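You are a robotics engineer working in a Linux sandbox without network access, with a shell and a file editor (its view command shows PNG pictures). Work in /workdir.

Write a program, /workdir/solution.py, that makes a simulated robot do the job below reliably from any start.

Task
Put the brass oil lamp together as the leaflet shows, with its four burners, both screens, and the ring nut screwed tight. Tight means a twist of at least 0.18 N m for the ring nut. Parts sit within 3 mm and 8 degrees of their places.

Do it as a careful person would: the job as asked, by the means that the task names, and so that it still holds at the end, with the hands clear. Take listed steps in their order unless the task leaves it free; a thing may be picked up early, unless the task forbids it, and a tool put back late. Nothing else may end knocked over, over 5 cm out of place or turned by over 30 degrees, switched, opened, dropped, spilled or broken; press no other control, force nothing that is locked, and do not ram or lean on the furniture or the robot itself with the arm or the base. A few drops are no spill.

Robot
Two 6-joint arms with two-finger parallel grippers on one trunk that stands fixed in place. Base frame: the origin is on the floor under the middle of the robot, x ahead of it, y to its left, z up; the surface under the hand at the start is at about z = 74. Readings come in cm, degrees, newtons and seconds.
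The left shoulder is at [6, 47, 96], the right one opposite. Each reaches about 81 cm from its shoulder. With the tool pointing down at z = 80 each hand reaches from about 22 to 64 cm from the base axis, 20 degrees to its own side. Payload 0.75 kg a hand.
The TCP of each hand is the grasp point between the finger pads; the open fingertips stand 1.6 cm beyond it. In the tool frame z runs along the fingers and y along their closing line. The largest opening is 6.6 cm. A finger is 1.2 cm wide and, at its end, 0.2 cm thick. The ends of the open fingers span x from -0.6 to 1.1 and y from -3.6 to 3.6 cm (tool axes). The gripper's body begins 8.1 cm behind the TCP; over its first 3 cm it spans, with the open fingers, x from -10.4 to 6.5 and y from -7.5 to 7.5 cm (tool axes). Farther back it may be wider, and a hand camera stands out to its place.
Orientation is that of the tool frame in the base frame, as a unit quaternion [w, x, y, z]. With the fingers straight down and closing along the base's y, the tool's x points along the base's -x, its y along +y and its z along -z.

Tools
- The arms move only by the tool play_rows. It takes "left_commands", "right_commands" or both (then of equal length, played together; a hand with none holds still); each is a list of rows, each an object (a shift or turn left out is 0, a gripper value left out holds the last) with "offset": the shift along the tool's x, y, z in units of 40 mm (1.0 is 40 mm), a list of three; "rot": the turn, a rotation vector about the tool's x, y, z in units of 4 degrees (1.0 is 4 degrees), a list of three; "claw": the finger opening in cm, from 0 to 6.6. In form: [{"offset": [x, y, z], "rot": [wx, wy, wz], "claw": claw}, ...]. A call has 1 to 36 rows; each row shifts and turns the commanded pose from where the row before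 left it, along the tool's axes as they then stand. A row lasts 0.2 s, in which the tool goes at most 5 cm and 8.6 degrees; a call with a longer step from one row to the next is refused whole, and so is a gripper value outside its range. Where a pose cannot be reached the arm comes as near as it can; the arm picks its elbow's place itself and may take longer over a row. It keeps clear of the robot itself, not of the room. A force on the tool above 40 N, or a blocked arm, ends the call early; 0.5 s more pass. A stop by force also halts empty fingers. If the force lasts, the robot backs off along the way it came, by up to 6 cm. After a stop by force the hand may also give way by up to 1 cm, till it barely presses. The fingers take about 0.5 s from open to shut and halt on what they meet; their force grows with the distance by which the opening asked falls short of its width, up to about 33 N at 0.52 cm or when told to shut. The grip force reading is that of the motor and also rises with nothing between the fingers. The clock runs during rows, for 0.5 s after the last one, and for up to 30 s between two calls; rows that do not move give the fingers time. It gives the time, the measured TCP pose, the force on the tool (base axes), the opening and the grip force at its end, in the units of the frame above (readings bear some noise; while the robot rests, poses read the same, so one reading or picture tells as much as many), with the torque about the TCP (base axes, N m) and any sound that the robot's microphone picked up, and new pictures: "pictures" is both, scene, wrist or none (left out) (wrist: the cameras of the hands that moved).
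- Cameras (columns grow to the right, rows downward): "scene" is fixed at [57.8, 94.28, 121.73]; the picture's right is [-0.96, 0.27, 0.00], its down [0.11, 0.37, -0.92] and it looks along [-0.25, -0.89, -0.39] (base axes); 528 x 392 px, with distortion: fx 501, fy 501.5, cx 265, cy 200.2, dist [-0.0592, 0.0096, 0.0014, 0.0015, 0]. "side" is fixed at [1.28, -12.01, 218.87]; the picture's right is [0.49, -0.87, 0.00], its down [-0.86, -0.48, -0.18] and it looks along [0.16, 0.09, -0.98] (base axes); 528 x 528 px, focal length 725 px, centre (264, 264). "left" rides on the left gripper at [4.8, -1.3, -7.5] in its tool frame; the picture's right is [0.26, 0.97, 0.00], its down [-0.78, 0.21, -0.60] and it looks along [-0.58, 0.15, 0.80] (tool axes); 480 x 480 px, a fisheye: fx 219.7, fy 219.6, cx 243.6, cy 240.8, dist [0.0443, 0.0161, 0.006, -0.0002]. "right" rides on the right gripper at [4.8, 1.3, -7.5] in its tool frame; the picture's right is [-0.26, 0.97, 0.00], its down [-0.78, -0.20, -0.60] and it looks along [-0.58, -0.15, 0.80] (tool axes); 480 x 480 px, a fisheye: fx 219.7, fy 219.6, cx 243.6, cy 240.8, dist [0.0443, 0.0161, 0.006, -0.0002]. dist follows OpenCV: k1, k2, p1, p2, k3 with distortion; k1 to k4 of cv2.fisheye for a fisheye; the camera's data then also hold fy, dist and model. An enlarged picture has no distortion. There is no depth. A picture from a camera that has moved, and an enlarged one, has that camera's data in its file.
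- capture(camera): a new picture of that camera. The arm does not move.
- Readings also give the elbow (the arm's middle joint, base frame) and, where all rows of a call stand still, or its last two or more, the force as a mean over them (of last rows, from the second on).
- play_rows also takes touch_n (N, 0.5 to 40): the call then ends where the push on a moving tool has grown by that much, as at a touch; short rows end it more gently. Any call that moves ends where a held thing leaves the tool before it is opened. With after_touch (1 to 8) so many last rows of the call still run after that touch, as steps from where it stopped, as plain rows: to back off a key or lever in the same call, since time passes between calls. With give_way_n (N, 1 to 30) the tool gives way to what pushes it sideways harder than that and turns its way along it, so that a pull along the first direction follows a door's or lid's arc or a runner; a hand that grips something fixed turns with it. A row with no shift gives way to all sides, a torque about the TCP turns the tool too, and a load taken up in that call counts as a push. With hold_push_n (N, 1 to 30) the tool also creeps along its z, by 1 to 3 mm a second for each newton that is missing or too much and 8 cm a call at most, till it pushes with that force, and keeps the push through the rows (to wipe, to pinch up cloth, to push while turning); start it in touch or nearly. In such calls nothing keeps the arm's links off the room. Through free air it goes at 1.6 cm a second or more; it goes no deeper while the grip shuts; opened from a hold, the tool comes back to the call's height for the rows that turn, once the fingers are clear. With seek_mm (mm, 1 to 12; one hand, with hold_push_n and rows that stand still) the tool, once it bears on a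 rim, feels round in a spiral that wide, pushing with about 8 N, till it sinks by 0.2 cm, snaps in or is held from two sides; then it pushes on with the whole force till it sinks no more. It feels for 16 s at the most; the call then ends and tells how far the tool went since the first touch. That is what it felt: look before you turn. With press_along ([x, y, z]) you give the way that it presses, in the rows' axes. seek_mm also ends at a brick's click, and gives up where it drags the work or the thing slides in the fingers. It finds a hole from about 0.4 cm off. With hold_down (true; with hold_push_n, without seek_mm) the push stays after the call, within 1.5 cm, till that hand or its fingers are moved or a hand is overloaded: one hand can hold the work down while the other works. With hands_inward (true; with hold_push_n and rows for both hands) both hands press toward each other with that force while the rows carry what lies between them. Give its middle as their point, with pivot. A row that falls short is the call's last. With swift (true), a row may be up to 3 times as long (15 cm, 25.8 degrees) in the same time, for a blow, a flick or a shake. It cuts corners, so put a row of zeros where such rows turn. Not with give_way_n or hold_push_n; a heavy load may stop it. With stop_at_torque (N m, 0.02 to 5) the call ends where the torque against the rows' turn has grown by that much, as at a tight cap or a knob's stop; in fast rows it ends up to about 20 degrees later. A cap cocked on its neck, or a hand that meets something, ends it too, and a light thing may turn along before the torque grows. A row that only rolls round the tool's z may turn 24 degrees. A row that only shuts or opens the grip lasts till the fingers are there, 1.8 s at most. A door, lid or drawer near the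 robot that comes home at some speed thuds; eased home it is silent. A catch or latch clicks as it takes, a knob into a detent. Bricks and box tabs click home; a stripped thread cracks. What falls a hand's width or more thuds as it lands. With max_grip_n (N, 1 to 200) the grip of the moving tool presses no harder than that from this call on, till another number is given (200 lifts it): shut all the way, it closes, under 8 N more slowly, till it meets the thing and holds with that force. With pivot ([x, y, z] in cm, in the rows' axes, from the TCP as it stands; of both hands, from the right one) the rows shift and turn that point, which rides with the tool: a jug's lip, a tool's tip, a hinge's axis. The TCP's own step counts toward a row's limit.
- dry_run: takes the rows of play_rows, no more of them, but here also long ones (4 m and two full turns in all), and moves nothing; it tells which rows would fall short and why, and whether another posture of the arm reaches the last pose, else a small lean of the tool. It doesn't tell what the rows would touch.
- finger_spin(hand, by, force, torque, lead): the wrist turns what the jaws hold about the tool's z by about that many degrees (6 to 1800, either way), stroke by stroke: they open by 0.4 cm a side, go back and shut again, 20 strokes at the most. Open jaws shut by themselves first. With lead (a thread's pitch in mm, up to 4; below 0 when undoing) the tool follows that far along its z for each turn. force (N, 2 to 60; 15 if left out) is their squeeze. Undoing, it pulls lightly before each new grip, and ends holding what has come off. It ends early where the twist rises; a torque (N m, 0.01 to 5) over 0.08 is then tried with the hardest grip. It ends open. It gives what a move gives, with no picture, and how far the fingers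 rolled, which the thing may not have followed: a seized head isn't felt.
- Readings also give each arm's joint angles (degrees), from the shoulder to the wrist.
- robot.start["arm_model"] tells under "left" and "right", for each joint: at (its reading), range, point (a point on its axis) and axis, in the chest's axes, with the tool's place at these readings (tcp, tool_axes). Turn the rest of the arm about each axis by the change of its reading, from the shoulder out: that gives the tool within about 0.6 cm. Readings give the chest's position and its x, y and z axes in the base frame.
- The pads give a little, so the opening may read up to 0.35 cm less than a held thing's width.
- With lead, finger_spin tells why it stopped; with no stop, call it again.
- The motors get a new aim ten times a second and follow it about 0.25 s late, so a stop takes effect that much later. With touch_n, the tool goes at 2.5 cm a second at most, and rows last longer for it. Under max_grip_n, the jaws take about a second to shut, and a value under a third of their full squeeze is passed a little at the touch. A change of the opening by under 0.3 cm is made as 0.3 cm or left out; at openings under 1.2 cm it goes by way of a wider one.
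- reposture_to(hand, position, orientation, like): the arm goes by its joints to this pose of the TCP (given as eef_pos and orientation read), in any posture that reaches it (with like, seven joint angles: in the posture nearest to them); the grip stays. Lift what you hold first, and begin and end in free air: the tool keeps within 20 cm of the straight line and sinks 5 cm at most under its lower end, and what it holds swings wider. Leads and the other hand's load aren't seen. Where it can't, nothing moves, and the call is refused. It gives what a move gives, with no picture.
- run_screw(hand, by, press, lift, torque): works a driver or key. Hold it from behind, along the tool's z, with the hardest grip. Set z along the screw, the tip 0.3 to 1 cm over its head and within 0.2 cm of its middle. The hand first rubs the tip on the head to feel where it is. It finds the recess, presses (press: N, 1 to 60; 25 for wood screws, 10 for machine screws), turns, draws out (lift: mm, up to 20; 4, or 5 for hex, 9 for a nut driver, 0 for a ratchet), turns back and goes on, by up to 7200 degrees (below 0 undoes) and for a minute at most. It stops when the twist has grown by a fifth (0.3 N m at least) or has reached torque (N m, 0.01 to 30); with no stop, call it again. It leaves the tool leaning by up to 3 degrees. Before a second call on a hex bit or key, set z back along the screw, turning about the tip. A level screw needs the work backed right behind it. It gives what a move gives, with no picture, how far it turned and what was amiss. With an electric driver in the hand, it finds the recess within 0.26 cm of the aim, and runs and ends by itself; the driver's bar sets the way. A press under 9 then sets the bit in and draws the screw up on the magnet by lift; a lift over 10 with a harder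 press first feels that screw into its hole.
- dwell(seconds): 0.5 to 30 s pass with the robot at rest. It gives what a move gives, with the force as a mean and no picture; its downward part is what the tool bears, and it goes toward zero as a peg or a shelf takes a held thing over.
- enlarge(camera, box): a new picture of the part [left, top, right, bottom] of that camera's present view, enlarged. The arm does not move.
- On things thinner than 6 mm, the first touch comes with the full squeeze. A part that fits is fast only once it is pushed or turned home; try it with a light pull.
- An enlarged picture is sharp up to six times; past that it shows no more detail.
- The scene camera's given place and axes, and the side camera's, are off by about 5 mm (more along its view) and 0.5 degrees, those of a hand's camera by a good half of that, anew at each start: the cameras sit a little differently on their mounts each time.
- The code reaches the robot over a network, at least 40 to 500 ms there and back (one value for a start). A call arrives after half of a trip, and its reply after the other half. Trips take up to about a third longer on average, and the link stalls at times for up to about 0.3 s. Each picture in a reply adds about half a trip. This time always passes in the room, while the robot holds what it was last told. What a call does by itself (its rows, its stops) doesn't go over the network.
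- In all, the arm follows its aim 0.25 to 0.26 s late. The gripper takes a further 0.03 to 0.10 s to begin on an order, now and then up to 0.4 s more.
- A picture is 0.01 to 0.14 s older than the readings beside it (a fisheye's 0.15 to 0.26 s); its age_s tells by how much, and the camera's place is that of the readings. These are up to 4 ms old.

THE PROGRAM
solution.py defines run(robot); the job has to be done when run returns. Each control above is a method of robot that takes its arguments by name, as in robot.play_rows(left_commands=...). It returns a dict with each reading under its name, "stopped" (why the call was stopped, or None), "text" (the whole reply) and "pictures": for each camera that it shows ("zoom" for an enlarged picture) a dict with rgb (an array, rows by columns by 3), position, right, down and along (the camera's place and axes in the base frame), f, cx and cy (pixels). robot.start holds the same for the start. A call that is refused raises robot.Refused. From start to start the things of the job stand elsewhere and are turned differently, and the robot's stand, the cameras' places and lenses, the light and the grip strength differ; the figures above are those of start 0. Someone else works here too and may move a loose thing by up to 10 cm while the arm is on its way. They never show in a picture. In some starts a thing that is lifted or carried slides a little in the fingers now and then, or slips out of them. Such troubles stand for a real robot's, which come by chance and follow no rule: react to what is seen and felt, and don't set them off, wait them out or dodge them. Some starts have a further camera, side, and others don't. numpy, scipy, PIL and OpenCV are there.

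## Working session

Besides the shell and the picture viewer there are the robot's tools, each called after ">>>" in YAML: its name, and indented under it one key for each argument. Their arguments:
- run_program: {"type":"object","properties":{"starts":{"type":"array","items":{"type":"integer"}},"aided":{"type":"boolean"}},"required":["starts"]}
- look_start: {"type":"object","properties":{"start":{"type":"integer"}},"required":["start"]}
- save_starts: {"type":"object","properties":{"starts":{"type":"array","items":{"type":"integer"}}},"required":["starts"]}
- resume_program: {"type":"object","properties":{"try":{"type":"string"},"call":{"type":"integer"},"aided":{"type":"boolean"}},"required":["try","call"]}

Start 0 reads:
t: 0.0
left_eef_pos: [33.54, 11.42, 98.25]
left_orientation: [-0.004, 0.0, 1.0, 0.006]
left_wrist_force: [-0.1, 0.0, 0.9]
left_torque: [0.0, 0.02, 0.0]
left_gripper_width: 6.59
left_gripper_force: 0.2
left_joint angles: [52.3, 19.4, 0.0, 78.5, 0.0, 83.0, 52.2]
left_elbow: [15.51, 34.71, 122.3]
right_eef_pos: [32.53, -13.97, 103.76]
right_orientation: [-0.002, 0.0, 1.0, -0.004]
right_wrist_force: [0.8, 0.3, -0.7]
right_torque: [-0.01, -0.01, 0.02]
right_gripper_width: 6.59
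right_gripper_force: 0.0
right_joint angles: [51.2, 13.0, 0.0, 77.3, 0.0, 90.3, 51.1]
right_elbow: [13.89, -37.2, 123.91]
chest position: [0.01, -0.0, 95.99]
chest axes: [[1.0, 0.0, 0.0], [0.0, 1.0, 0.0], [0.0, 0.0, 1.0]]
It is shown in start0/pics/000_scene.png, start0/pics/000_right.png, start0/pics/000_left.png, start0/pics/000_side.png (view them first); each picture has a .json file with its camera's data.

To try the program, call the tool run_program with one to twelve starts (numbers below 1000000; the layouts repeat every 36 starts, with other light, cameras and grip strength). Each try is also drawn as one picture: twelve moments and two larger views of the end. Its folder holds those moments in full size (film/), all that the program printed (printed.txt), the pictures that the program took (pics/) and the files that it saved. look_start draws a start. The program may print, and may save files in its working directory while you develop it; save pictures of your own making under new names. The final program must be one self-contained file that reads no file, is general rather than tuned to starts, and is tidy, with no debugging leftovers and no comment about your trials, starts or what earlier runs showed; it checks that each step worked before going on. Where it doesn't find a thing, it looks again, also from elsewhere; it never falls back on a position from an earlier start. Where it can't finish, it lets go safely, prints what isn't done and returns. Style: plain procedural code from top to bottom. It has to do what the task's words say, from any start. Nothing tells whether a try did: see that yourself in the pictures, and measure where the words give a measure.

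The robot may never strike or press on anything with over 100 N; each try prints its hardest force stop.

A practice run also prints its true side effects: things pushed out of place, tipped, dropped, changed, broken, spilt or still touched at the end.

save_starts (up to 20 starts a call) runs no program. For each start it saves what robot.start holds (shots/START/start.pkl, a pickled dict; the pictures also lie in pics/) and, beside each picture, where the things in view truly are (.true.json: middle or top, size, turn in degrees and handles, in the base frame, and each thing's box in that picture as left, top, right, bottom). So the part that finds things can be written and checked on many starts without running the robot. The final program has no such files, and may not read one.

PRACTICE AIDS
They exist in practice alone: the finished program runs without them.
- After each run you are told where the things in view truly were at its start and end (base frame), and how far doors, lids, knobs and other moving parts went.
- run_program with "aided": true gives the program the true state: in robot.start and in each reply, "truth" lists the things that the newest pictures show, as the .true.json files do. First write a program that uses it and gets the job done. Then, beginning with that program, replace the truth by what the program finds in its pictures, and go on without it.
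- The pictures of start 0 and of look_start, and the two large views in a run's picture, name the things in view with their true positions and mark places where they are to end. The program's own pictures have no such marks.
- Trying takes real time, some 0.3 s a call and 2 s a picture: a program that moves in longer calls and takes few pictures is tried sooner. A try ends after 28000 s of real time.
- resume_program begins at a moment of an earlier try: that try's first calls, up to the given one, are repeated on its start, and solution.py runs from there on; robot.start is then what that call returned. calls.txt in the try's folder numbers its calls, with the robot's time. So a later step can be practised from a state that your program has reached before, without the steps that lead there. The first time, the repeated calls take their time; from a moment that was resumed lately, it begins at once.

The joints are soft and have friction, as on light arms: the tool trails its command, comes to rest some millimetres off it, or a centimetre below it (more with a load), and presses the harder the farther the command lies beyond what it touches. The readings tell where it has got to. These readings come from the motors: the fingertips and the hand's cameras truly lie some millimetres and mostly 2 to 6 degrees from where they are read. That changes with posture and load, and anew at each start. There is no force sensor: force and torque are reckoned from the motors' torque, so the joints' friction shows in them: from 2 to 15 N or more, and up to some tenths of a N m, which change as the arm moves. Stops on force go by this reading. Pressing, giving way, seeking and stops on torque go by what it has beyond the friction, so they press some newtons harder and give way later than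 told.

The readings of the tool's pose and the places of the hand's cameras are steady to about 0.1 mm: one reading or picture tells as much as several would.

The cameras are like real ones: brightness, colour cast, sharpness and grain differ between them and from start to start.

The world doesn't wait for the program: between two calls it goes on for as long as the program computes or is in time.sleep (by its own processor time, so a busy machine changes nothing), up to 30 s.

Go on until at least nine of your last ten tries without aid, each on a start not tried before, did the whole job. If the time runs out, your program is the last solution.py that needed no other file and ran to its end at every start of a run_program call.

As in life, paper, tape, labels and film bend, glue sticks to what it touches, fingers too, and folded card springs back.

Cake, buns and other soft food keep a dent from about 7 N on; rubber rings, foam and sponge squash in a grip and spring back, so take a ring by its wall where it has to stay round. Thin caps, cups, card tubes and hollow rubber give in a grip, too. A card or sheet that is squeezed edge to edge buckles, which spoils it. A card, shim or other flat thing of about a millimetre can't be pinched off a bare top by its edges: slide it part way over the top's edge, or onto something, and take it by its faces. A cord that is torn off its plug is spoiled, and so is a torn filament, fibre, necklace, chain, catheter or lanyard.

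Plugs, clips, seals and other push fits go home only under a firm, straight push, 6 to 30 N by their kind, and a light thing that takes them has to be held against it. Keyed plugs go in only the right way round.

```bash
cd /workdir; ls -laR . | head -60; cat start0/pics/*.json; nproc; free -g; python3 -c "import cv2, scipy, numpy; print(cv2.__version__, scipy.__version__, numpy.__version__)"; pip list 2>/dev/null
```

```text
.:
total 16
drwxr-xr-x  4 agent agent 4096 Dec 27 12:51 .
drwxr-xr-x 22 root  root  4096 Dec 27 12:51 ..
drwxr-xr-x  2 agent agent 4096 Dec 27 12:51 pics
drwxr-xr-x  3 agent agent 4096 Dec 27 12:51 start0

./pics:
total 8
drwxr-xr-x 2 agent agent 4096 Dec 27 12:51 .
drwxr-xr-x 4 agent agent 4096 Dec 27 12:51 ..

./start0:
total 12
drwxr-xr-x 3 agent agent 4096 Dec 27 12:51 .
drwxr-xr-x 4 agent agent 4096 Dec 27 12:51 ..
drwxr-xr-x 2 agent agent 4096 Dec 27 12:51 pics

./start0/pics:
total 1344
drwxr-xr-x 2 agent agent   4096 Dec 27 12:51 .
drwxr-xr-x 3 agent agent   4096 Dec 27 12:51 ..
-rw-r--r-- 1 agent agent    270 Jan  1  1970 000_left.json
-rw-r--r-- 1 agent agent 308057 Jan  1  1970 000_left.png
-rw-r--r-- 1 agent agent    271 Jan  1  1970 000_right.json
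-rw-r--r-- 1 agent agent 344387 Jan  1  1970 000_right.png
-rw-r--r-- 1 agent agent    273 Jan  1  1970 000_scene.json
-rw-r--r-- 1 agent agent 284682 Jan  1  1970 000_scene.png
-rw-r--r-- 1 agent agent    193 Jan  1  1970 000_side.json
-rw-r--r-- 1 agent agent 404510 Jan  1  1970 000_side.png
{"position": [28.73, 10.11, 105.68], "right": [-0.2559, 0.9666, 0.0129], "down": [0.781, 0.1988, 0.5919], "along": [0.5696, 0.1616, -0.8059], "f": 219.7, "cx": 243.6, "cy": 240.8, "fy": 219.6, "dist": [0.0443, 0.0161, 0.006, -0.0002], "model": "fisheye", "age_s": 0.252}{"position": [27.82, -12.62, 111.22], "right": [0.255, 0.9669, -0.0118], "down": [0.7804, -0.1986, 0.593], "along": [0.571, -0.1604, -0.8052], "f": 219.7, "cx": 243.6, "cy": 240.8, "fy": 219.6, "dist": [0.0443, 0.0161, 0.006, -0.0002], "model": "fisheye", "age_s": 0.199}{"position": [57.8, 94.28, 121.73], "right": [-0.9617, 0.2742, 0.0], "down": [0.1063, 0.3729, -0.9218], "along": [-0.2527, -0.8865, -0.3877], "f": 501.0, "cx": 265.0, "cy": 200.2, "fy": 501.5, "dist": [-0.0592, 0.0096, 0.0014, 0.0015, 0], "model": "radial", "age_s": 0.087}{"position": [1.28, -12.01, 218.87], "right": [0.4931, -0.87, 0.0], "down": [-0.8556, -0.485, -0.1811], "along": [0.1576, 0.0893, -0.9835], "f": 725.3, "cx": 264.0, "cy": 264.0, "age_s": 0.084}2
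               total        used        free      shared  buff/cache   available
Mem:               3           0           3           0           0           3
Swap:              0           0           0
4.12.0 1.16.1 2.3.5
```

View /workdir/start0/pics/000_scene.png

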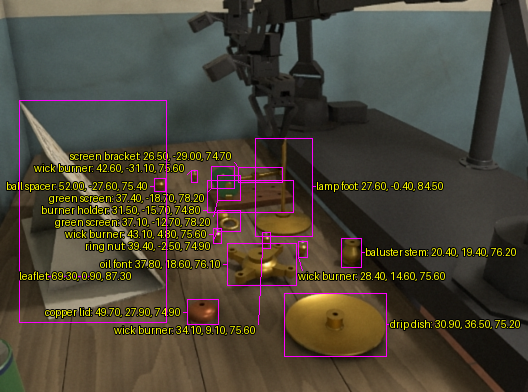

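View /workdir/start0/pics/000_side.png

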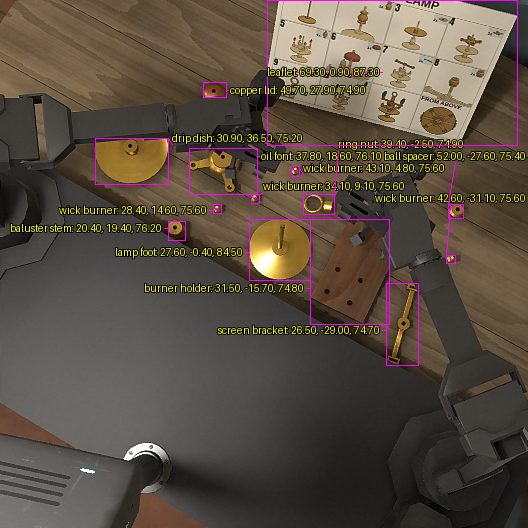

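View /workdir/start0/pics/000_left.png

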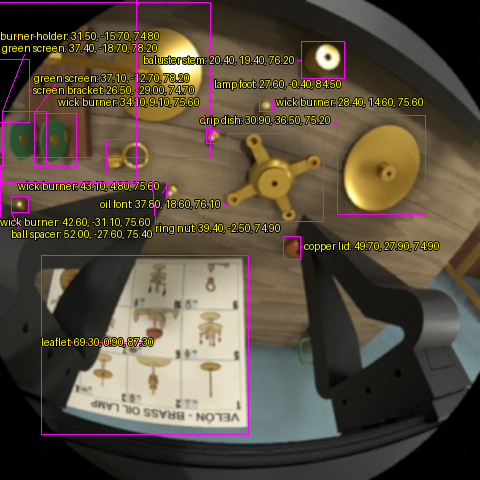

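View /workdir/start0/pics/000_right.png

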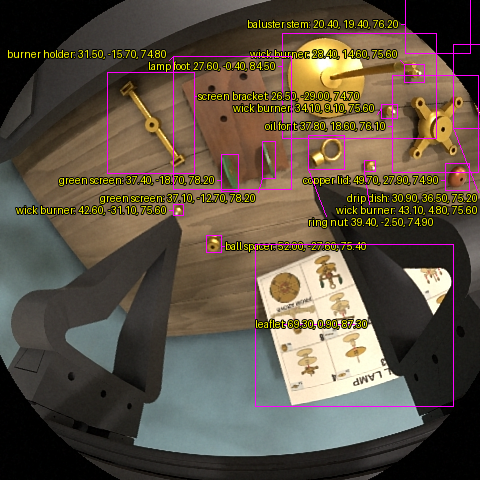

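>>> save_starts:
  starts: [0,1,2,3,4,5,6,7,8,9,10,11,12,13,14,15,16,17,18,19]

```text
shots/0: start.pkl, pics/000_scene.true.json, pics/000_right.true.json, pics/000_left.true.json, pics/000_side.true.json
shots/1: start.pkl, pics/000_scene.true.json, pics/000_right.true.json, pics/000_left.true.json, pics/000_side.true.json
shots/2: start.pkl, pics/000_scene.true.json, pics/000_right.true.json, pics/000_left.true.json, pics/000_side.true.json
shots/3: start.pkl, pics/000_scene.true.json, pics/000_right.true.json, pics/000_left.true.json, pics/000_side.true.json
shots/4: start.pkl, pics/000_scene.true.json, pics/000_right.true.json, pics/000_left.true.json, pics/000_side.true.json
shots/5: start.pkl, pics/000_scene.true.json, pics/000_right.true.json, pics/000_left.true.json, pics/000_side.true.json
shots/6: start.pkl, pics/000_scene.true.json, pics/000_right.true.json, pics/000_left.true.json, pics/000_side.true.json
shots/7: start.pkl, pics/000_scene.true.json, pics/000_right.true.json, pics/000_left.true.json, pics/000_side.true.json
shots/8: start.pkl, pics/000_scene.true.json, pics/000_right.true.json, pics/000_left.true.json, pics/000_side.true.json
shots/9: start.pkl, pics/000_scene.true.json, pics/000_right.true.json, pics/000_left.true.json, pics/000_side.true.json
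shots/10: start.pkl, pics/000_scene.true.json, pics/000_right.true.json, pics/000_left.true.json, pics/000_side.true.json
shots/11: start.pkl, pics/000_scene.true.json, pics/000_right.true.json, pics/000_left.true.json, pics/000_side.true.json
shots/12: start.pkl, pics/000_scene.true.json, pics/000_right.true.json, pics/000_left.true.json, pics/000_side.true.json
shots/13: start.pkl, pics/000_scene.true.json, pics/000_right.true.json, pics/000_left.true.json, pics/000_side.true.json
shots/14: start.pkl, pics/000_scene.true.json, pics/000_right.true.json, pics/000_left.true.json, pics/000_side.true.json
shots/15: start.pkl, pics/000_scene.true.json, pics/000_right.true.json, pics/000_left.true.json, pics/000_side.true.json
shots/16: start.pkl, pics/000_scene.true.json, pics/000_right.true.json, pics/000_left.true.json, pics/000_side.true.json
shots/17: start.pkl, pics/000_scene.true.json, pics/000_right.true.json, pics/000_left.true.json, pics/000_side.true.json
shots/18: start.pkl, pics/000_scene.true.json, pics/000_right.true.json, pics/000_left.true.json, pics/000_side.true.json
shots/19: start.pkl, pics/000_scene.true.json, pics/000_right.true.json, pics/000_left.true.json, pics/000_side.true.json
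```

```bash
cd /workdir; ls -R shots/0; cat shots/0/pics/000_side.true.json; echo; python3 -c "
import pickle,numpy as np
d=pickle.load(open('shots/0/start.pkl','rb'))
def show(k,v,ind=0):
    if isinstance(v,dict):
        print(' '*ind+str(k))
        for a,b in v.items(): show(a,b,ind+2)
    elif isinstance(v,np.ndarray) and v.size>50: print(' '*ind+str(k),v.shape,v.dtype)
    else: print(' '*ind+str(k),repr(v))
show('d',d)
"; which gcc g++ cc clang; python3 -V; python3 -c "
import pkgutil; print([m.name for m in pkgutil.iter_modules() if 'site-packages' in str(m.module_finder) or 'dist-packages' in str(m.module_finder)])"
```

```text
shots/0:
pics
start.pkl

shots/0/pics:
000_left.json
000_left.png
000_left.true.json
000_right.json
000_right.png
000_right.true.json
000_scene.json
000_scene.png
000_scene.true.json
000_side.json
000_side.png
000_side.true.json
{"time_s": 0.0, "things": [{"name": "lamp foot", "centre": [27.6, -0.4, 84.5], "size": [12.4, 12.1, 21.1], "yaw": -89.0, "tilt": 0, "foot_top_z": [74.0, 95.1], "box": [249, 219, 310, 280]}, {"name": "baluster stem", "centre": [20.4, 19.4, 76.2], "size": [3.6, 3.6, 4.5], "yaw": -78.0, "tilt": 0, "foot_top_z": [74.0, 78.5], "box": [168, 221, 185, 240]}, {"name": "drip dish", "centre": [30.9, 36.5, 75.2], "size": [15.2, 15.2, 2.4], "yaw": 148.0, "tilt": 0, "foot_top_z": [74.0, 76.4], "box": [95, 138, 168, 184]}, {"name": "oil font", "centre": [37.8, 18.6, 76.1], "size": [10.7, 10.7, 4.2], "yaw": -2.0, "tilt": 0, "foot_top_z": [74.0, 78.2], "box": [189, 148, 257, 194]}, {"name": "wick burner", "centre": [43.1, 4.8, 75.6], "size": [1.6, 1.6, 3.2], "yaw": 166.0, "tilt": 0, "foot_top_z": [74.0, 77.2], "box": [291, 166, 299, 176]}, {"name": "wick burner", "centre": [34.1, 9.1, 75.6], "size": [1.6, 1.6, 3.2], "yaw": 20.0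, "tilt": 0, "foot_top_z": [74.0, 77.2], "box": [251, 194, 259, 203]}, {"name": "wick burner", "centre": [28.4, 14.6, 75.6], "size": [1.6, 1.6, 3.2], "yaw": 82.0, "tilt": 0, "foot_top_z": [74.0, 77.2], "box": [213, 204, 221, 213]}, {"name": "wick burner", "centre": [42.6, -31.1, 75.6], "size": [1.6, 1.6, 3.2], "yaw": -30.0, "tilt": 0, "foot_top_z": [74.0, 77.2], "box": [446, 255, 455, 263]}, {"name": "copper lid", "centre": [49.7, 27.9, 74.9], "size": [4.8, 4.8, 1.8], "yaw": -88.0, "tilt": 0, "foot_top_z": [74.0, 75.8], "box": [203, 82, 226, 97]}, {"name": "screen bracket", "centre": [26.5, -29.0, 74.7], "size": [16.2, 2.4, 1.5], "yaw": 12.0, "tilt": 0, "foot_top_z": [74.0, 75.5], "box": [386, 283, 418, 365]}, {"name": "ball spacer", "centre": [52.0, -27.6, 75.4], "size": [2.8, 2.8, 2.7], "yaw": 48.0, "tilt": 0, "foot_top_z": [74.0, 76.7], "box": [448, 204, 463, 218]}, {"name": "green screen", "centre": [37.1, -12.7, 78.2], "size": [0.4, 5.6, 7.3], "yaw": -87.0, "tilt": 0, "foot_top_z": [74.6, 81.9]}, {"name": "green screen", "centre": [37.4, -18.7, 78.2], "size": [0.4, 5.6, 7.3], "yaw": -87.0, "tilt": 0, "foot_top_z": [74.6, 81.9]}, {"name": "ring nut", "centre": [39.4, -2.5, 74.9], "size": [4.4, 2.4, 6.1], "yaw": -165.0, "tilt": 101, "foot_top_z": [73.0, 76.8], "box": [303, 194, 334, 214]}, {"name": "burner holder", "centre": [31.5, -15.7, 74.8], "size": [11.5, 18.5, 1.7], "yaw": -87.0, "tilt": 0, "foot_top_z": [74.0, 75.7], "box": [310, 219, 389, 324]}, {"name": "leaflet", "centre": [69.3, 0.9, 87.3], "size": [42.0, 19.3, 26.5], "yaw": -76.0, "tilt": 0, "foot_top_z": [74.0, 100.5], "box": [267, 0, 517, 145]}]}
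d
  stopped None
  text 't: 0.0\nleft_eef_pos: [33.54, 11.42, 98.25]\nleft_orientation: [-0.004, 0.0, 1.0, 0.006]\nleft_wrist_force: [-0.1, 0.0, 0.9]\nleft_torque: [0.0, 0.02, 0.0]\nleft_gripper_width: 6.59\nleft_gripper_force: 0.2\nleft_joint angles: [52.3, 19.4, 0.0, 78.5, 0.0, 83.0, 52.2]\nleft_elbow: [15.51, 34.71, 122.3]\nright_eef_pos: [32.53, -13.97, 103.76]\nright_orientation: [-0.002, 0.0, 1.0, -0.004]\nright_wrist_force: [0.8, 0.3, -0.7]\nright_torque: [-0.01, -0.01, 0.02]\nright_gripper_width: 6.59\nright_gripper_force: 0.0\nright_joint angles: [51.2, 13.0, 0.0, 77.3, 0.0, 90.3, 51.1]\nright_elbow: [13.89, -37.2, 123.91]\nchest position: [0.01, -0.0, 95.99]\nchest axes: [[1.0, 0.0, 0.0], [0.0, 1.0, 0.0], [0.0, 0.0, 1.0]]'
  t 0.0
  left_eef_pos [33.54, 11.42, 98.25]
  left_orientation [-0.004, 0.0, 1.0, 0.006]
  left_wrist_force [-0.1, 0.0, 0.9]
  left_torque [0.0, 0.02, 0.0]
  left_gripper_width 6.59
  left_gripper_force 0.2
  left_joint angles [52.3, 19.4, 0.0, 78.5, 0.0, 83.0, 52.2]
  left_elbow [15.51, 34.71, 122.3]
  right_eef_pos [32.53, -13.97, 103.76]
  right_orientation [-0.002, 0.0, 1.0, -0.004]
  right_wrist_force [0.8, 0.3, -0.7]
  right_torque [-0.01, -0.01, 0.02]
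  right_gripper_width 6.59
  right_gripper_force 0.0
  right_joint angles [51.2, 13.0, 0.0, 77.3, 0.0, 90.3, 51.1]
  right_elbow [13.89, -37.2, 123.91]
  chest position [0.01, -0.0, 95.99]
  chest axes [[1.0, 0.0, 0.0], [0.0, 1.0, 0.0], [0.0, 0.0, 1.0]]
  pictures
    scene
      position array([ 57.8 ,  94.28, 121.73])
      right array([-0.9617,  0.2742,  0.    ])
      down array([ 0.1063,  0.3729, -0.9218])
      along array([-0.2527, -0.8865, -0.3877])
      f 501.0
      cx 265.0
      cy 200.2
      fy 501.5
      dist array([-0.0592,  0.0096,  0.0014,  0.0015,  0.    ])
      model 'radial'
      age_s 0.087
      rgb (392, 528, 3) uint8
    right
      position array([ 27.82, -12.62, 111.22])
      right array([ 0.255 ,  0.9669, -0.0118])
      down array([ 0.7804, -0.1986,  0.593 ])
      along array([ 0.571 , -0.1604, -0.8052])
      f 219.7
      cx 243.6
      cy 240.8
      fy 219.6
      dist array([ 0.0443,  0.0161,  0.006 , -0.0002])
      model 'fisheye'
      age_s 0.199
      rgb (480, 480, 3) uint8
    left
      position array([ 28.73,  10.11, 105.68])
      right array([-0.2559,  0.9666,  0.0129])
      down array([0.781 , 0.1988, 0.5919])
      along array([ 0.5696,  0.1616, -0.8059])
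      f 219.7
      cx 243.6
      cy 240.8
      fy 219.6
      dist array([ 0.0443,  0.0161,  0.006 , -0.0002])
      model 'fisheye'
      age_s 0.252
      rgb (480, 480, 3) uint8
    side
      position array([  1.28, -12.01, 218.87])
      right array([ 0.4931, -0.87  ,  0.    ])
      down array([-0.8556, -0.485 , -0.1811])
      along array([ 0.1576,  0.0893, -0.9835])
      f 725.3
      cx 264.0
      cy 264.0
      age_s 0.084
      rgb (528, 528, 3) uint8
  arm_model
    left
      at [52.28, 19.38, 0.0, 78.51, -0.04, 82.95, 52.22]
      range [[-175.0, 175.0], [-104.0, 70.0], [0.0, 0.0], [2.0, 178.0], [-175.0, 175.0], [-105.0, 126.0], [-175.0, 175.0]]
      point [[6.0, 47.0, -4.8], [6.0, 47.0, 0.0], [6.0, 47.0, 0.0], [15.53, 34.68, 26.33], [27.65, 19.01, 23.58], [33.71, 11.18, 22.21], [33.62, 11.3, 11.73]]
      axis [[0.0, 0.0, -1.0], [0.791, 0.6118, 0.0], [0.0, 0.0, 0.0], [0.791, 0.6118, 0.0], [-0.606, 0.7835, 0.1372], [0.7911, 0.6117, 0.0007], [0.0084, -0.0121, 0.9999]]
      slides [False, False, False, False, False, False, False]
      tcp [33.55, 11.42, 2.24]
      tool_axes [[-1.0, 0.0003, 0.0076], [0.0004, 0.9999, 0.0121], [-0.0076, 0.0121, -0.9999]]
    right
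      at [51.23, 13.04, 0.0, 77.25, -0.02, 90.34, 51.14]
      range [[-175.0, 175.0], [-104.0, 70.0], [0.0, 0.0], [2.0, 178.0], [-175.0, 175.0], [-105.0, 126.0], [-175.0, 175.0]]
      point [[6.0, -47.0, -4.81], [6.0, -47.0, 0.0], [6.0, -47.0, 0.0], [13.87, -37.2, 27.88], [26.4, -21.61, 27.78], [32.66, -13.81, 27.73], [32.59, -13.9, 17.26]]
      axis [[0.0, 0.0, 1.0], [-0.7796, 0.6262, 0.0], [0.0, 0.0, 0.0], [-0.7796, 0.6262, 0.0], [0.6262, 0.7796, -0.0051], [-0.7796, 0.6262, -0.0004], [-0.0066, -0.0088, -0.9999]]
      slides [False, False, False, False, False, False, False]
      tcp [32.53, -13.99, 7.76]
      tool_axes [[-1.0, -0.0006, 0.0058], [-0.0007, 1.0, -0.0088], [-0.0058, -0.0088, -0.9999]]
Python 3.13.15
['OpenGL', 'PIL', 'absl', 'etils', 'fsspec', 'glfw', 'importlib_resources', 'mujoco', 'numpy', 'scipy', 'typing_extensions', 'zipp']which: no gcc in (/usr/local/sbin:/usr/local/bin:/usr/sbin:/usr/bin:/sbin:/bin)
which: no g++ in (/usr/local/sbin:/usr/local/bin:/usr/sbin:/usr/bin:/sbin:/bin)
which: no cc in (/usr/local/sbin:/usr/local/bin:/usr/sbin:/usr/bin:/sbin:/bin)
which: no clang in (/usr/local/sbin:/usr/local/bin:/usr/sbin:/usr/bin:/sbin:/bin)
```

```bash
cd /workdir; mkdir -p dev; cat > dev/mont.py <<'E'
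import pickle,sys,numpy as np,cv2
def load(s): return pickle.load(open(f'/workdir/shots/{s}/start.pkl','rb'))
cam=sys.argv[1]; ss=[int(a) for a in sys.argv[3:]]
ims=[]
for s in ss:
    d=load(s)
    if cam in d['pictures']:
        im=d['pictures'][cam]['rgb'][...,::-1].copy()
        cv2.putText(im,str(s),(5,20),0,0.7,(0,255,255),2)
        ims.append(im)
n=3
while len(ims)%n: ims.append(ims[0]*0)
cv2.imwrite(sys.argv[2],np.vstack([np.hstack(ims[i:i+n]) for i in range(0,len(ims),n)]))
E
python3 dev/mont.py scene dev/m_scene.png 0 1 2 3 4 5 6 7 8; python3 dev/mont.py side dev/m_side.png 0 1 2 3 4 5; 
python3 - <<'E'
import json,glob,pickle
for s in range(20):
    th={}
    for f in glob.glob(f'shots/{s}/pics/*.true.json'):
        for t in json.load(open(f))['things']:
            th[(t['name'],tuple(t['centre']))]=t
    d=pickle.load(open(f'shots/{s}/start.pkl','rb'))
    print('==',s,list(d['pictures']),d['left_eef_pos'],d['right_eef_pos'],d['chest position'], d['arm_model']['left']['point'][1])
    if s<6:
      for k in sorted(th): t=th[k]; print('  ',t['name'],t['centre'],t['size'],t['yaw'],t['tilt'],t['foot_top_z'])
E
```

```text
== 0 ['scene', 'right', 'left', 'side'] [33.54, 11.42, 98.25] [32.53, -13.97, 103.76] [0.01, -0.0, 95.99] [6.0, 47.0, 0.0]
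   ball spacer [52.0, -27.6, 75.4] [2.8, 2.8, 2.7] 48.0 0 [74.0, 76.7]
   baluster stem [20.4, 19.4, 76.2] [3.6, 3.6, 4.5] -78.0 0 [74.0, 78.5]
   burner holder [31.5, -15.7, 74.8] [11.5, 18.5, 1.7] -87.0 0 [74.0, 75.7]
   copper lid [49.7, 27.9, 74.9] [4.8, 4.8, 1.8] -88.0 0 [74.0, 75.8]
   drip dish [30.9, 36.5, 75.2] [15.2, 15.2, 2.4] 148.0 0 [74.0, 76.4]
   green screen [37.1, -12.7, 78.2] [0.4, 5.6, 7.3] -87.0 0 [74.6, 81.9]
   green screen [37.4, -18.7, 78.2] [0.4, 5.6, 7.3] -87.0 0 [74.6, 81.9]
   lamp foot [27.6, -0.4, 84.5] [12.4, 12.1, 21.1] -89.0 0 [74.0, 95.1]
   leaflet [69.3, 0.9, 87.3] [42.0, 19.3, 26.5] -76.0 0 [74.0, 100.5]
   oil font [37.8, 18.6, 76.1] [10.7, 10.7, 4.2] -2.0 0 [74.0, 78.2]
   ring nut [39.4, -2.5, 74.9] [4.4, 2.4, 6.1] -165.0 101 [73.0, 76.8]
   screen bracket [26.5, -29.0, 74.7] [16.2, 2.4, 1.5] 12.0 0 [74.0, 75.5]
   wick burner [28.4, 14.6, 75.6] [1.6, 1.6, 3.2] 82.0 0 [74.0, 77.2]
   wick burner [34.1, 9.1, 75.6] [1.6, 1.6, 3.2] 20.0 0 [74.0, 77.2]
   wick burner [42.6, -31.1, 75.6] [1.6, 1.6, 3.2] -30.0 0 [74.0, 77.2]
   wick burner [43.1, 4.8, 75.6] [1.6, 1.6, 3.2] 166.0 0 [74.0, 77.2]
== 1 ['scene', 'right', 'left', 'side'] [34.08, 9.78, 103.02] [26.68, -11.2, 106.42] [-0.0, 0.01, 95.99] [6.0, 47.0, 0.0]
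   ball spacer [48.8, -17.4, 75.4] [2.8, 2.8, 2.7] 151.0 0 [74.0, 76.7]
   baluster stem [35.8, 7.2, 76.2] [3.6, 3.6, 4.5] -141.0 0 [74.0, 78.5]
   burner holder [34.6, -12.0, 74.8] [11.5, 18.5, 1.7] -76.0 0 [74.0, 75.7]
   copper lid [55.2, 47.1, 74.9] [4.8, 4.8, 1.8] -86.0 0 [74.0, 75.8]
   drip dish [34.1, 37.7, 75.2] [15.2, 15.2, 2.4] 84.0 0 [74.0, 76.4]
   green screen [39.5, -8.0, 78.2] [0.4, 5.6, 7.3] -76.0 0 [74.6, 81.9]
   green screen [40.9, -13.8, 78.2] [0.4, 5.6, 7.3] -76.0 0 [74.6, 81.9]
   lamp foot [52.6, 7.1, 84.5] [12.4, 12.1, 21.1] -7.0 0 [74.0, 95.1]
   oil font [52.3, 24.0, 76.1] [10.7, 10.7, 4.2] 41.0 0 [74.0, 78.2]
   ring nut [38.7, -31.7, 74.9] [4.4, 2.4, 6.1] 142.0 101 [73.0, 76.8]
   screen bracket [57.6, -13.3, 74.7] [16.2, 2.4, 1.5] -116.0 0 [74.0, 75.5]
   wick burner [31.7, 26.5, 75.6] [1.6, 1.6, 3.2] -160.0 0 [74.0, 77.2]
   wick burner [36.1, -23.0, 75.6] [1.6, 1.6, 3.2] -147.0 0 [74.0, 77.2]
   wick burner [42.0, -0.9, 75.6] [1.6, 1.6, 3.2] 38.0 0 [74.0, 77.2]
   wick burner [46.2, -22.5, 75.6] [1.6, 1.6, 3.2] -129.0 0 [74.0, 77.2]
== 2 ['scene', 'right', 'left', 'side'] [36.54, 20.25, 98.11] [27.6, -8.99, 107.74] [0.0, 0.01, 96.02] [6.0, 47.0, 0.0]
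   ball spacer [27.9, -22.3, 75.4] [2.8, 2.8, 2.7] -127.0 0 [74.0, 76.7]
   baluster stem [49.9, 4.1, 76.2] [3.6, 3.6, 4.5] 169.0 0 [74.0, 78.5]
   burner holder [35.3, -7.6, 74.8] [11.5, 18.5, 1.7] -91.0 0 [74.0, 75.7]
   copper lid [60.3, 39.8, 74.9] [4.8, 4.8, 1.8] -71.0 0 [74.0, 75.8]
   drip dish [34.8, 39.9, 75.2] [15.2, 15.2, 2.4] 122.0 0 [74.0, 76.4]
   green screen [41.0, -11.0, 78.2] [0.4, 5.6, 7.3] -91.0 0 [74.6, 81.9]
   green screen [41.1, -5.0, 78.2] [0.4, 5.6, 7.3] -91.0 0 [74.6, 81.9]
   lamp foot [38.2, 9.9, 84.5] [12.4, 12.1, 21.1] 169.0 0 [74.0, 95.1]
   leaflet [76.4, 5.1, 87.3] [42.0, 19.3, 26.5] -90.0 0 [74.0, 100.5]
   oil font [54.1, 26.2, 76.1] [10.7, 10.7, 4.2] 10.0 0 [74.0, 78.2]
   ring nut [61.1, -6.3, 74.9] [4.4, 2.4, 6.1] 72.0 101 [73.0, 76.8]
   screen bracket [48.5, -24.8, 74.7] [16.2, 2.4, 1.5] 31.0 0 [74.0, 75.5]
   wick burner [24.6, 15.5, 75.6] [1.6, 1.6, 3.2] -116.0 0 [74.0, 77.2]
   wick burner [44.2, 25.3, 75.6] [1.6, 1.6, 3.2] 70.0 0 [74.0, 77.2]
   wick burner [49.4, 9.4, 75.6] [1.6, 1.6, 3.2] 85.0 0 [74.0, 77.2]
   wick burner [53.5, -14.8, 75.6] [1.6, 1.6, 3.2] -152.0 0 [74.0, 77.2]
== 3 ['scene', 'right', 'left', 'side'] [27.59, 9.01, 108.29] [37.21, -19.07, 100.32] [-0.01, 0.01, 96.01] [6.0, 47.0, 0.0]
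   ball spacer [30.5, 1.4, 75.4] [2.8, 2.8, 2.7] 170.0 0 [74.0, 76.7]
   baluster stem [32.9, 10.8, 76.2] [3.6, 3.6, 4.5] -15.0 0 [74.0, 78.5]
   burner holder [43.1, -13.4, 74.8] [11.5, 18.5, 1.7] -87.0 0 [74.0, 75.7]
   copper lid [65.0, 42.0, 74.9] [4.8, 4.8, 1.8] -75.0 0 [74.0, 75.8]
   drip dish [40.3, 28.8, 75.2] [15.2, 15.2, 2.4] 91.0 0 [74.0, 76.4]
   green screen [48.7, -10.4, 78.2] [0.4, 5.6, 7.3] -87.0 0 [74.6, 81.9]
   green screen [49.1, -16.3, 78.2] [0.4, 5.6, 7.3] -87.0 0 [74.6, 81.9]
   lamp foot [51.1, 3.4, 84.5] [12.4, 12.1, 21.1] 95.0 0 [74.0, 95.1]
   oil font [57.5, 24.9, 76.1] [10.7, 10.7, 4.2] -175.0 0 [74.0, 78.2]
   ring nut [48.8, -25.8, 74.9] [4.4, 2.4, 6.1] 89.0 101 [73.0, 76.8]
   screen bracket [57.1, -17.1, 74.7] [16.2, 2.4, 1.5] 95.0 0 [74.0, 75.5]
   wick burner [37.0, -3.8, 75.6] [1.6, 1.6, 3.2] 69.0 0 [74.0, 77.2]
   wick burner [39.3, 0.6, 75.6] [1.6, 1.6, 3.2] 55.0 0 [74.0, 77.2]
   wick burner [39.6, -27.3, 75.6] [1.6, 1.6, 3.2] -131.0 0 [74.0, 77.2]
   wick burner [62.2, 5.5, 75.6] [1.6, 1.6, 3.2] 108.0 0 [74.0, 77.2]
== 4 ['scene', 'right', 'left', 'side'] [38.79, 15.55, 95.87] [36.25, -20.85, 100.03] [0.0, -0.0, 96.0] [6.0, 47.0, 0.0]
   ball spacer [29.5, -33.8, 75.4] [2.8, 2.8, 2.7] -157.0 0 [74.0, 76.7]
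   baluster stem [30.4, 3.4, 76.2] [3.6, 3.6, 4.5] 73.0 0 [74.0, 78.5]
   burner holder [33.8, -18.5, 74.8] [11.5, 18.5, 1.7] -77.0 0 [74.0, 75.7]
   copper lid [61.0, 35.7, 74.9] [4.8, 4.8, 1.8] -74.0 0 [74.0, 75.8]
   drip dish [34.6, 31.3, 75.2] [15.2, 15.2, 2.4] 12.0 0 [74.0, 76.4]
   green screen [38.8, -14.6, 78.2] [0.4, 5.6, 7.3] -77.0 0 [74.6, 81.9]
   green screen [40.1, -20.4, 78.2] [0.4, 5.6, 7.3] -77.0 0 [74.6, 81.9]
   lamp foot [49.0, 1.0, 84.5] [12.4, 12.1, 21.1] 142.0 0 [74.0, 95.1]
   leaflet [74.2, 6.0, 87.3] [42.0, 19.3, 26.5] -84.0 0 [74.0, 100.5]
   oil font [51.5, 19.6, 76.1] [10.7, 10.7, 4.2] 78.0 0 [74.0, 78.2]
   ring nut [52.9, -19.5, 74.9] [4.4, 2.4, 6.1] -143.0 101 [73.0, 76.8]
   screen bracket [35.8, 4.0, 74.7] [16.2, 2.4, 1.5] 87.0 0 [74.0, 75.5]
   wick burner [40.0, -26.1, 74.8] [1.6, 1.6, 3.2] 13.0 90 [73.8, 75.7]
   wick burner [44.3, -29.4, 75.6] [1.6, 1.6, 3.2] 124.0 0 [74.0, 77.2]
   wick burner [48.1, -42.0, 75.6] [1.6, 1.6, 3.2] -51.0 0 [74.0, 77.2]
   wick burner [63.4, -19.5, 75.6] [1.6, 1.6, 3.2] 121.0 0 [74.0, 77.2]
== 5 ['scene', 'right', 'left', 'side'] [32.65, 13.69, 105.23] [31.79, -15.63, 105.95] [0.0, 0.01, 96.0] [6.0, 47.0, 0.0]
   ball spacer [30.3, -12.0, 75.4] [2.8, 2.8, 2.7] 0.0 0 [74.0, 76.7]
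   baluster stem [37.9, 17.3, 76.2] [3.6, 3.6, 4.5] -149.0 0 [74.0, 78.5]
   burner holder [42.8, -14.2, 74.8] [11.5, 18.5, 1.7] -90.0 0 [74.0, 75.7]
   copper lid [61.4, 37.2, 74.9] [4.8, 4.8, 1.8] -92.0 0 [74.0, 75.8]
   drip dish [39.8, 42.3, 75.2] [15.2, 15.2, 2.4] 105.0 0 [74.0, 76.4]
   green screen [48.5, -17.5, 78.2] [0.4, 5.6, 7.3] -90.0 0 [74.6, 81.9]
   green screen [48.5, -11.5, 78.2] [0.4, 5.6, 7.3] -90.0 0 [74.6, 81.9]
   lamp foot [47.2, 4.6, 84.5] [12.4, 12.1, 21.1] 54.0 0 [74.0, 95.1]
   oil font [59.5, 22.4, 76.1] [10.7, 10.7, 4.2] -83.0 0 [74.0, 78.2]
   ring nut [32.9, 7.3, 74.9] [4.4, 2.4, 6.1] 69.0 101 [73.0, 76.8]
   screen bracket [50.1, -26.1, 74.7] [16.2, 2.4, 1.5] 163.0 0 [74.0, 75.5]
   wick burner [31.2, -24.5, 75.6] [1.6, 1.6, 3.2] 97.0 0 [74.0, 77.2]
   wick burner [35.4, -4.5, 75.6] [1.6, 1.6, 3.2] -9.0 0 [74.0, 77.2]
   wick burner [49.7, -5.2, 74.8] [1.6, 1.6, 3.2] -180.0 90 [73.7, 75.9]
   wick burner [54.6, -33.7, 75.6] [1.6, 1.6, 3.2] -89.0 0 [74.0, 77.2]
== 6 ['scene', 'right', 'left', 'side'] [33.97, 10.11, 102.05] [37.58, -18.36, 101.67] [-0.0, 0.0, 96.0] [6.0, 47.0, 0.0]
== 7 ['scene', 'right', 'left', 'side'] [33.88, 10.26, 101.2] [31.07, -17.04, 105.03] [-0.02, -0.01, 96.0] [6.0, 47.0, 0.0]
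== 8 ['scene', 'right', 'left', 'side'] [37.65, 29.67, 106.63] [34.02, -9.7, 102.38] [-0.0, 0.0, 95.99] [6.0, 47.0, 0.0]
== 9 ['scene', 'right', 'left', 'side'] [35.4, 1.39, 98.5] [39.17, -28.35, 98.56] [-0.0, -0.02, 96.01] [6.0, 47.0, 0.0]
== 10 ['scene', 'right', 'left', 'side'] [37.78, 17.9, 99.08] [37.66, -18.17, 98.78] [-0.0, 0.0, 96.01] [6.0, 47.0, 0.0]
== 11 ['scene', 'right', 'left', 'side'] [34.39, 8.51, 102.02] [37.57, -18.24, 98.5] [-0.01, -0.02, 96.01] [6.0, 47.0, 0.0]
== 12 ['scene', 'right', 'left', 'side'] [28.24, 6.86, 108.79] [45.77, -31.79, 98.6] [-0.0, 0.01, 96.0] [6.0, 47.0, 0.0]
== 13 ['scene', 'right', 'left', 'side'] [32.13, 14.96, 104.24] [33.7, -10.92, 101.42] [0.0, -0.01, 96.02] [6.0, 47.0, 0.0]
== 14 ['scene', 'right', 'left', 'side'] [35.75, 21.83, 107.3] [27.67, -8.8, 106.85] [0.01, -0.01, 95.99] [6.0, 47.0, 0.0]
== 15 ['scene', 'right', 'left', 'side'] [37.79, 17.93, 99.07] [33.34, -11.95, 102.91] [-0.01, -0.01, 96.01] [6.0, 47.0, 0.0]
== 16 ['scene', 'right', 'left', 'side'] [35.29, 1.89, 95.74] [38.87, -26.0, 101.6] [0.02, 0.01, 96.01] [6.0, 47.0, 0.0]
== 17 ['scene', 'right', 'left', 'side'] [35.21, 3.69, 98.96] [29.86, -19.0, 108.98] [-0.01, -0.0, 96.01] [6.0, 47.0, 0.0]
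== 18 ['scene', 'right', 'left', 'side'] [35.15, 3.83, 95.76] [45.41, -35.35, 100.26] [-0.0, -0.0, 96.0] [6.0, 47.0, 0.0]
== 19 ['scene', 'right', 'left', 'side'] [30.67, 17.78, 108.71] [33.91, -10.23, 100.75] [-0.02, 0.0, 96.01] [6.0, 47.0, 0.0]
```

View /workdir/dev/m_scene.png

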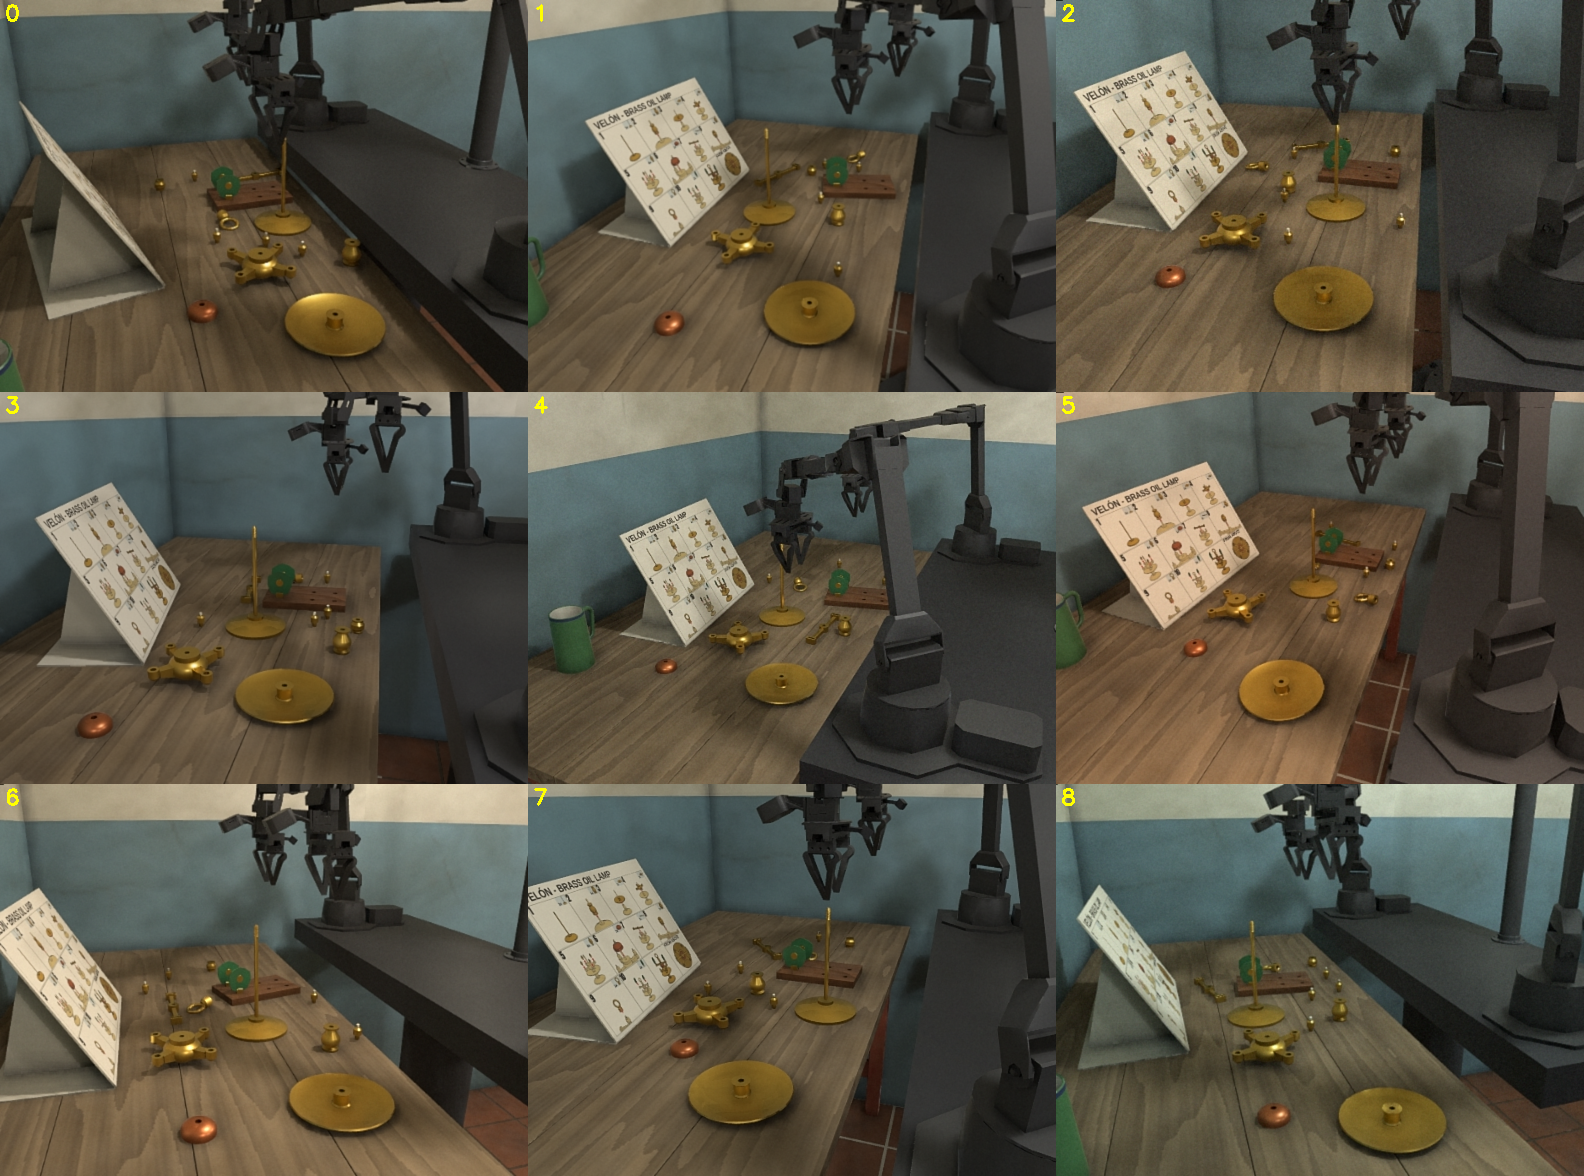

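View /workdir/dev/m_side.png

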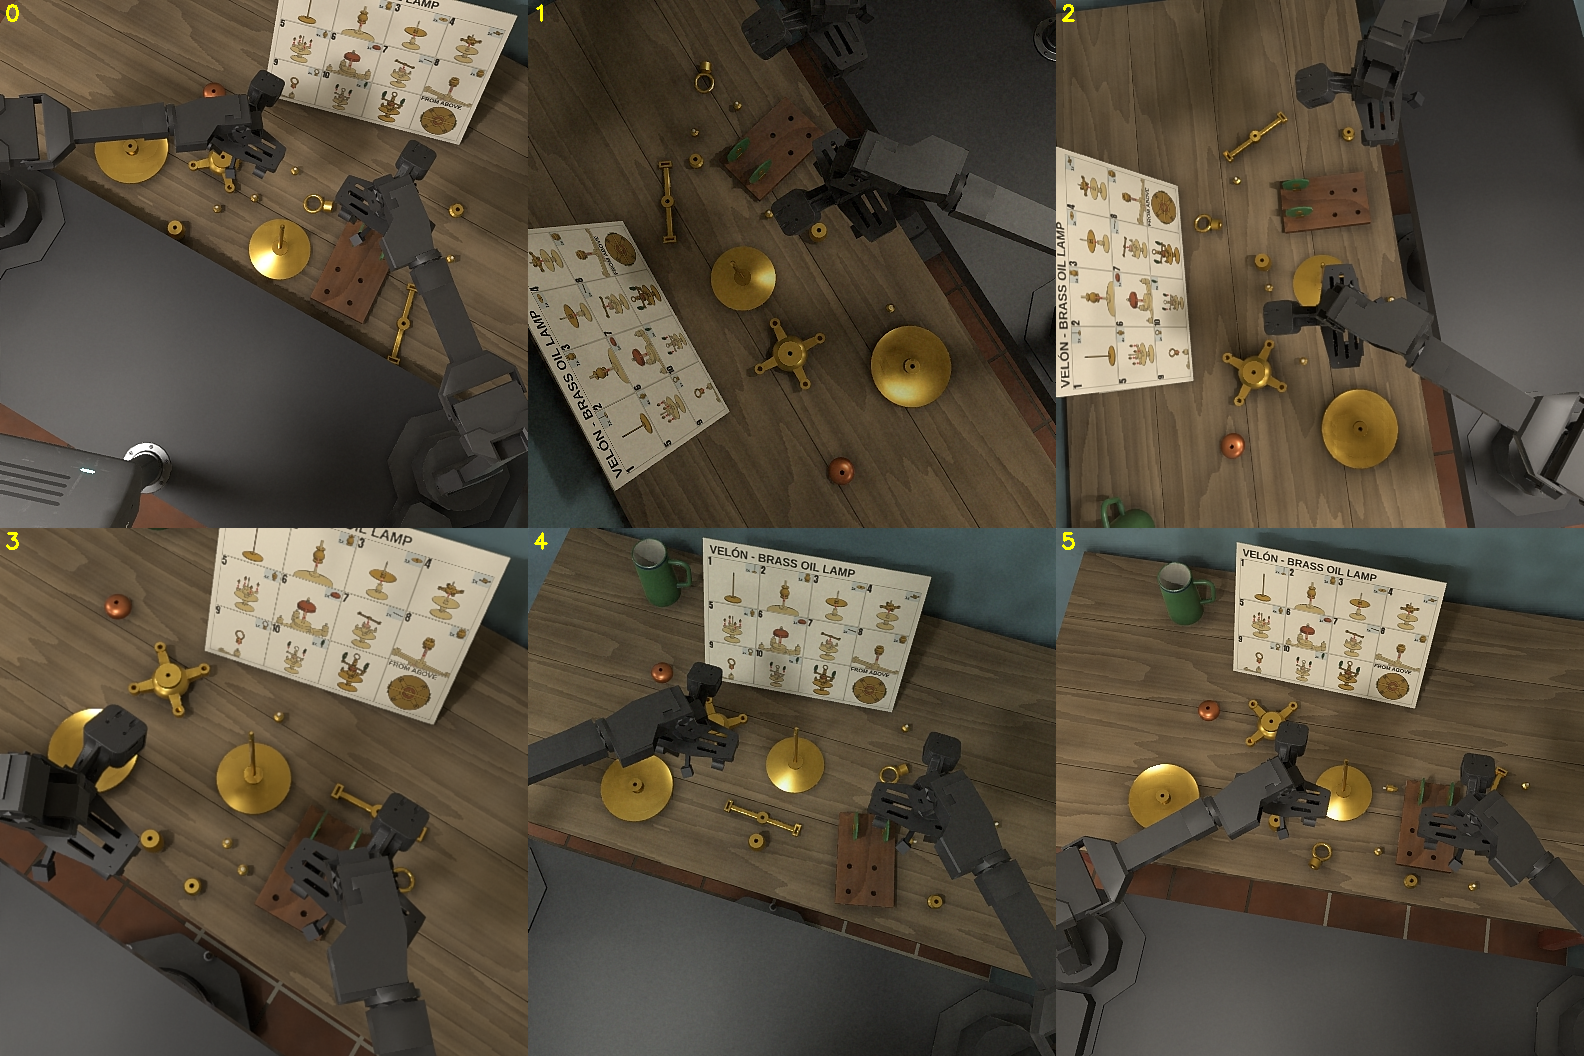

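>>> save_starts:
  starts: [20,21,22,23,24,25,26,27,28,29,30,31,32,33,34,35]

```text
shots/20: start.pkl, pics/000_scene.true.json, pics/000_right.true.json, pics/000_left.true.json, pics/000_side.true.json
shots/21: start.pkl, pics/000_scene.true.json, pics/000_right.true.json, pics/000_left.true.json, pics/000_side.true.json
shots/22: start.pkl, pics/000_scene.true.json, pics/000_right.true.json, pics/000_left.true.json, pics/000_side.true.json
shots/23: start.pkl, pics/000_scene.true.json, pics/000_right.true.json, pics/000_left.true.json, pics/000_side.true.json
shots/24: start.pkl, pics/000_scene.true.json, pics/000_right.true.json, pics/000_left.true.json, pics/000_side.true.json
shots/25: start.pkl, pics/000_scene.true.json, pics/000_right.true.json, pics/000_left.true.json, pics/000_side.true.json
shots/26: start.pkl, pics/000_scene.true.json, pics/000_right.true.json, pics/000_left.true.json, pics/000_side.true.json
shots/27: start.pkl, pics/000_scene.true.json, pics/000_right.true.json, pics/000_left.true.json, pics/000_side.true.json
shots/28: start.pkl, pics/000_scene.true.json, pics/000_right.true.json, pics/000_left.true.json, pics/000_side.true.json
shots/29: start.pkl, pics/000_scene.true.json, pics/000_right.true.json, pics/000_left.true.json, pics/000_side.true.json
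shots/30: start.pkl, pics/000_scene.true.json, pics/000_right.true.json, pics/000_left.true.json, pics/000_side.true.json
shots/31: start.pkl, pics/000_scene.true.json, pics/000_right.true.json, pics/000_left.true.json, pics/000_side.true.json
shots/32: start.pkl, pics/000_scene.true.json, pics/000_right.true.json, pics/000_left.true.json, pics/000_side.true.json
shots/33: start.pkl, pics/000_scene.true.json, pics/000_right.true.json, pics/000_left.true.json, pics/000_side.true.json
shots/34: start.pkl, pics/000_scene.true.json, pics/000_right.true.json, pics/000_left.true.json, pics/000_side.true.json
shots/35: start.pkl, pics/000_scene.true.json, pics/000_right.true.json, pics/000_left.true.json, pics/000_side.true.json
```

```bash
cd /workdir; cat > solution.py <<'E'
import numpy as np, cv2, pickle
def run(robot):
    def z(cam, box, name):
        r = robot.enlarge(camera=cam, box=box)
        p = r['pictures']['zoom']
        print(name, {k:v for k,v in p.items() if k!='rgb'}, p['rgb'].shape, r['t'])
        cv2.imwrite(name+'.png', p['rgb'][...,::-1])
    z('side',[170,0,410,190],'leaf')
    for i,(x,y) in enumerate([(175,25),(250,35),(320,45),(175,80),(245,90),(310,100)]):
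        z('side',[x,y,x+88,y+88],'leaf%d'%i)
    r = robot.capture(camera='left')
    print(r['text'])
E
```

```text
(no output)
```

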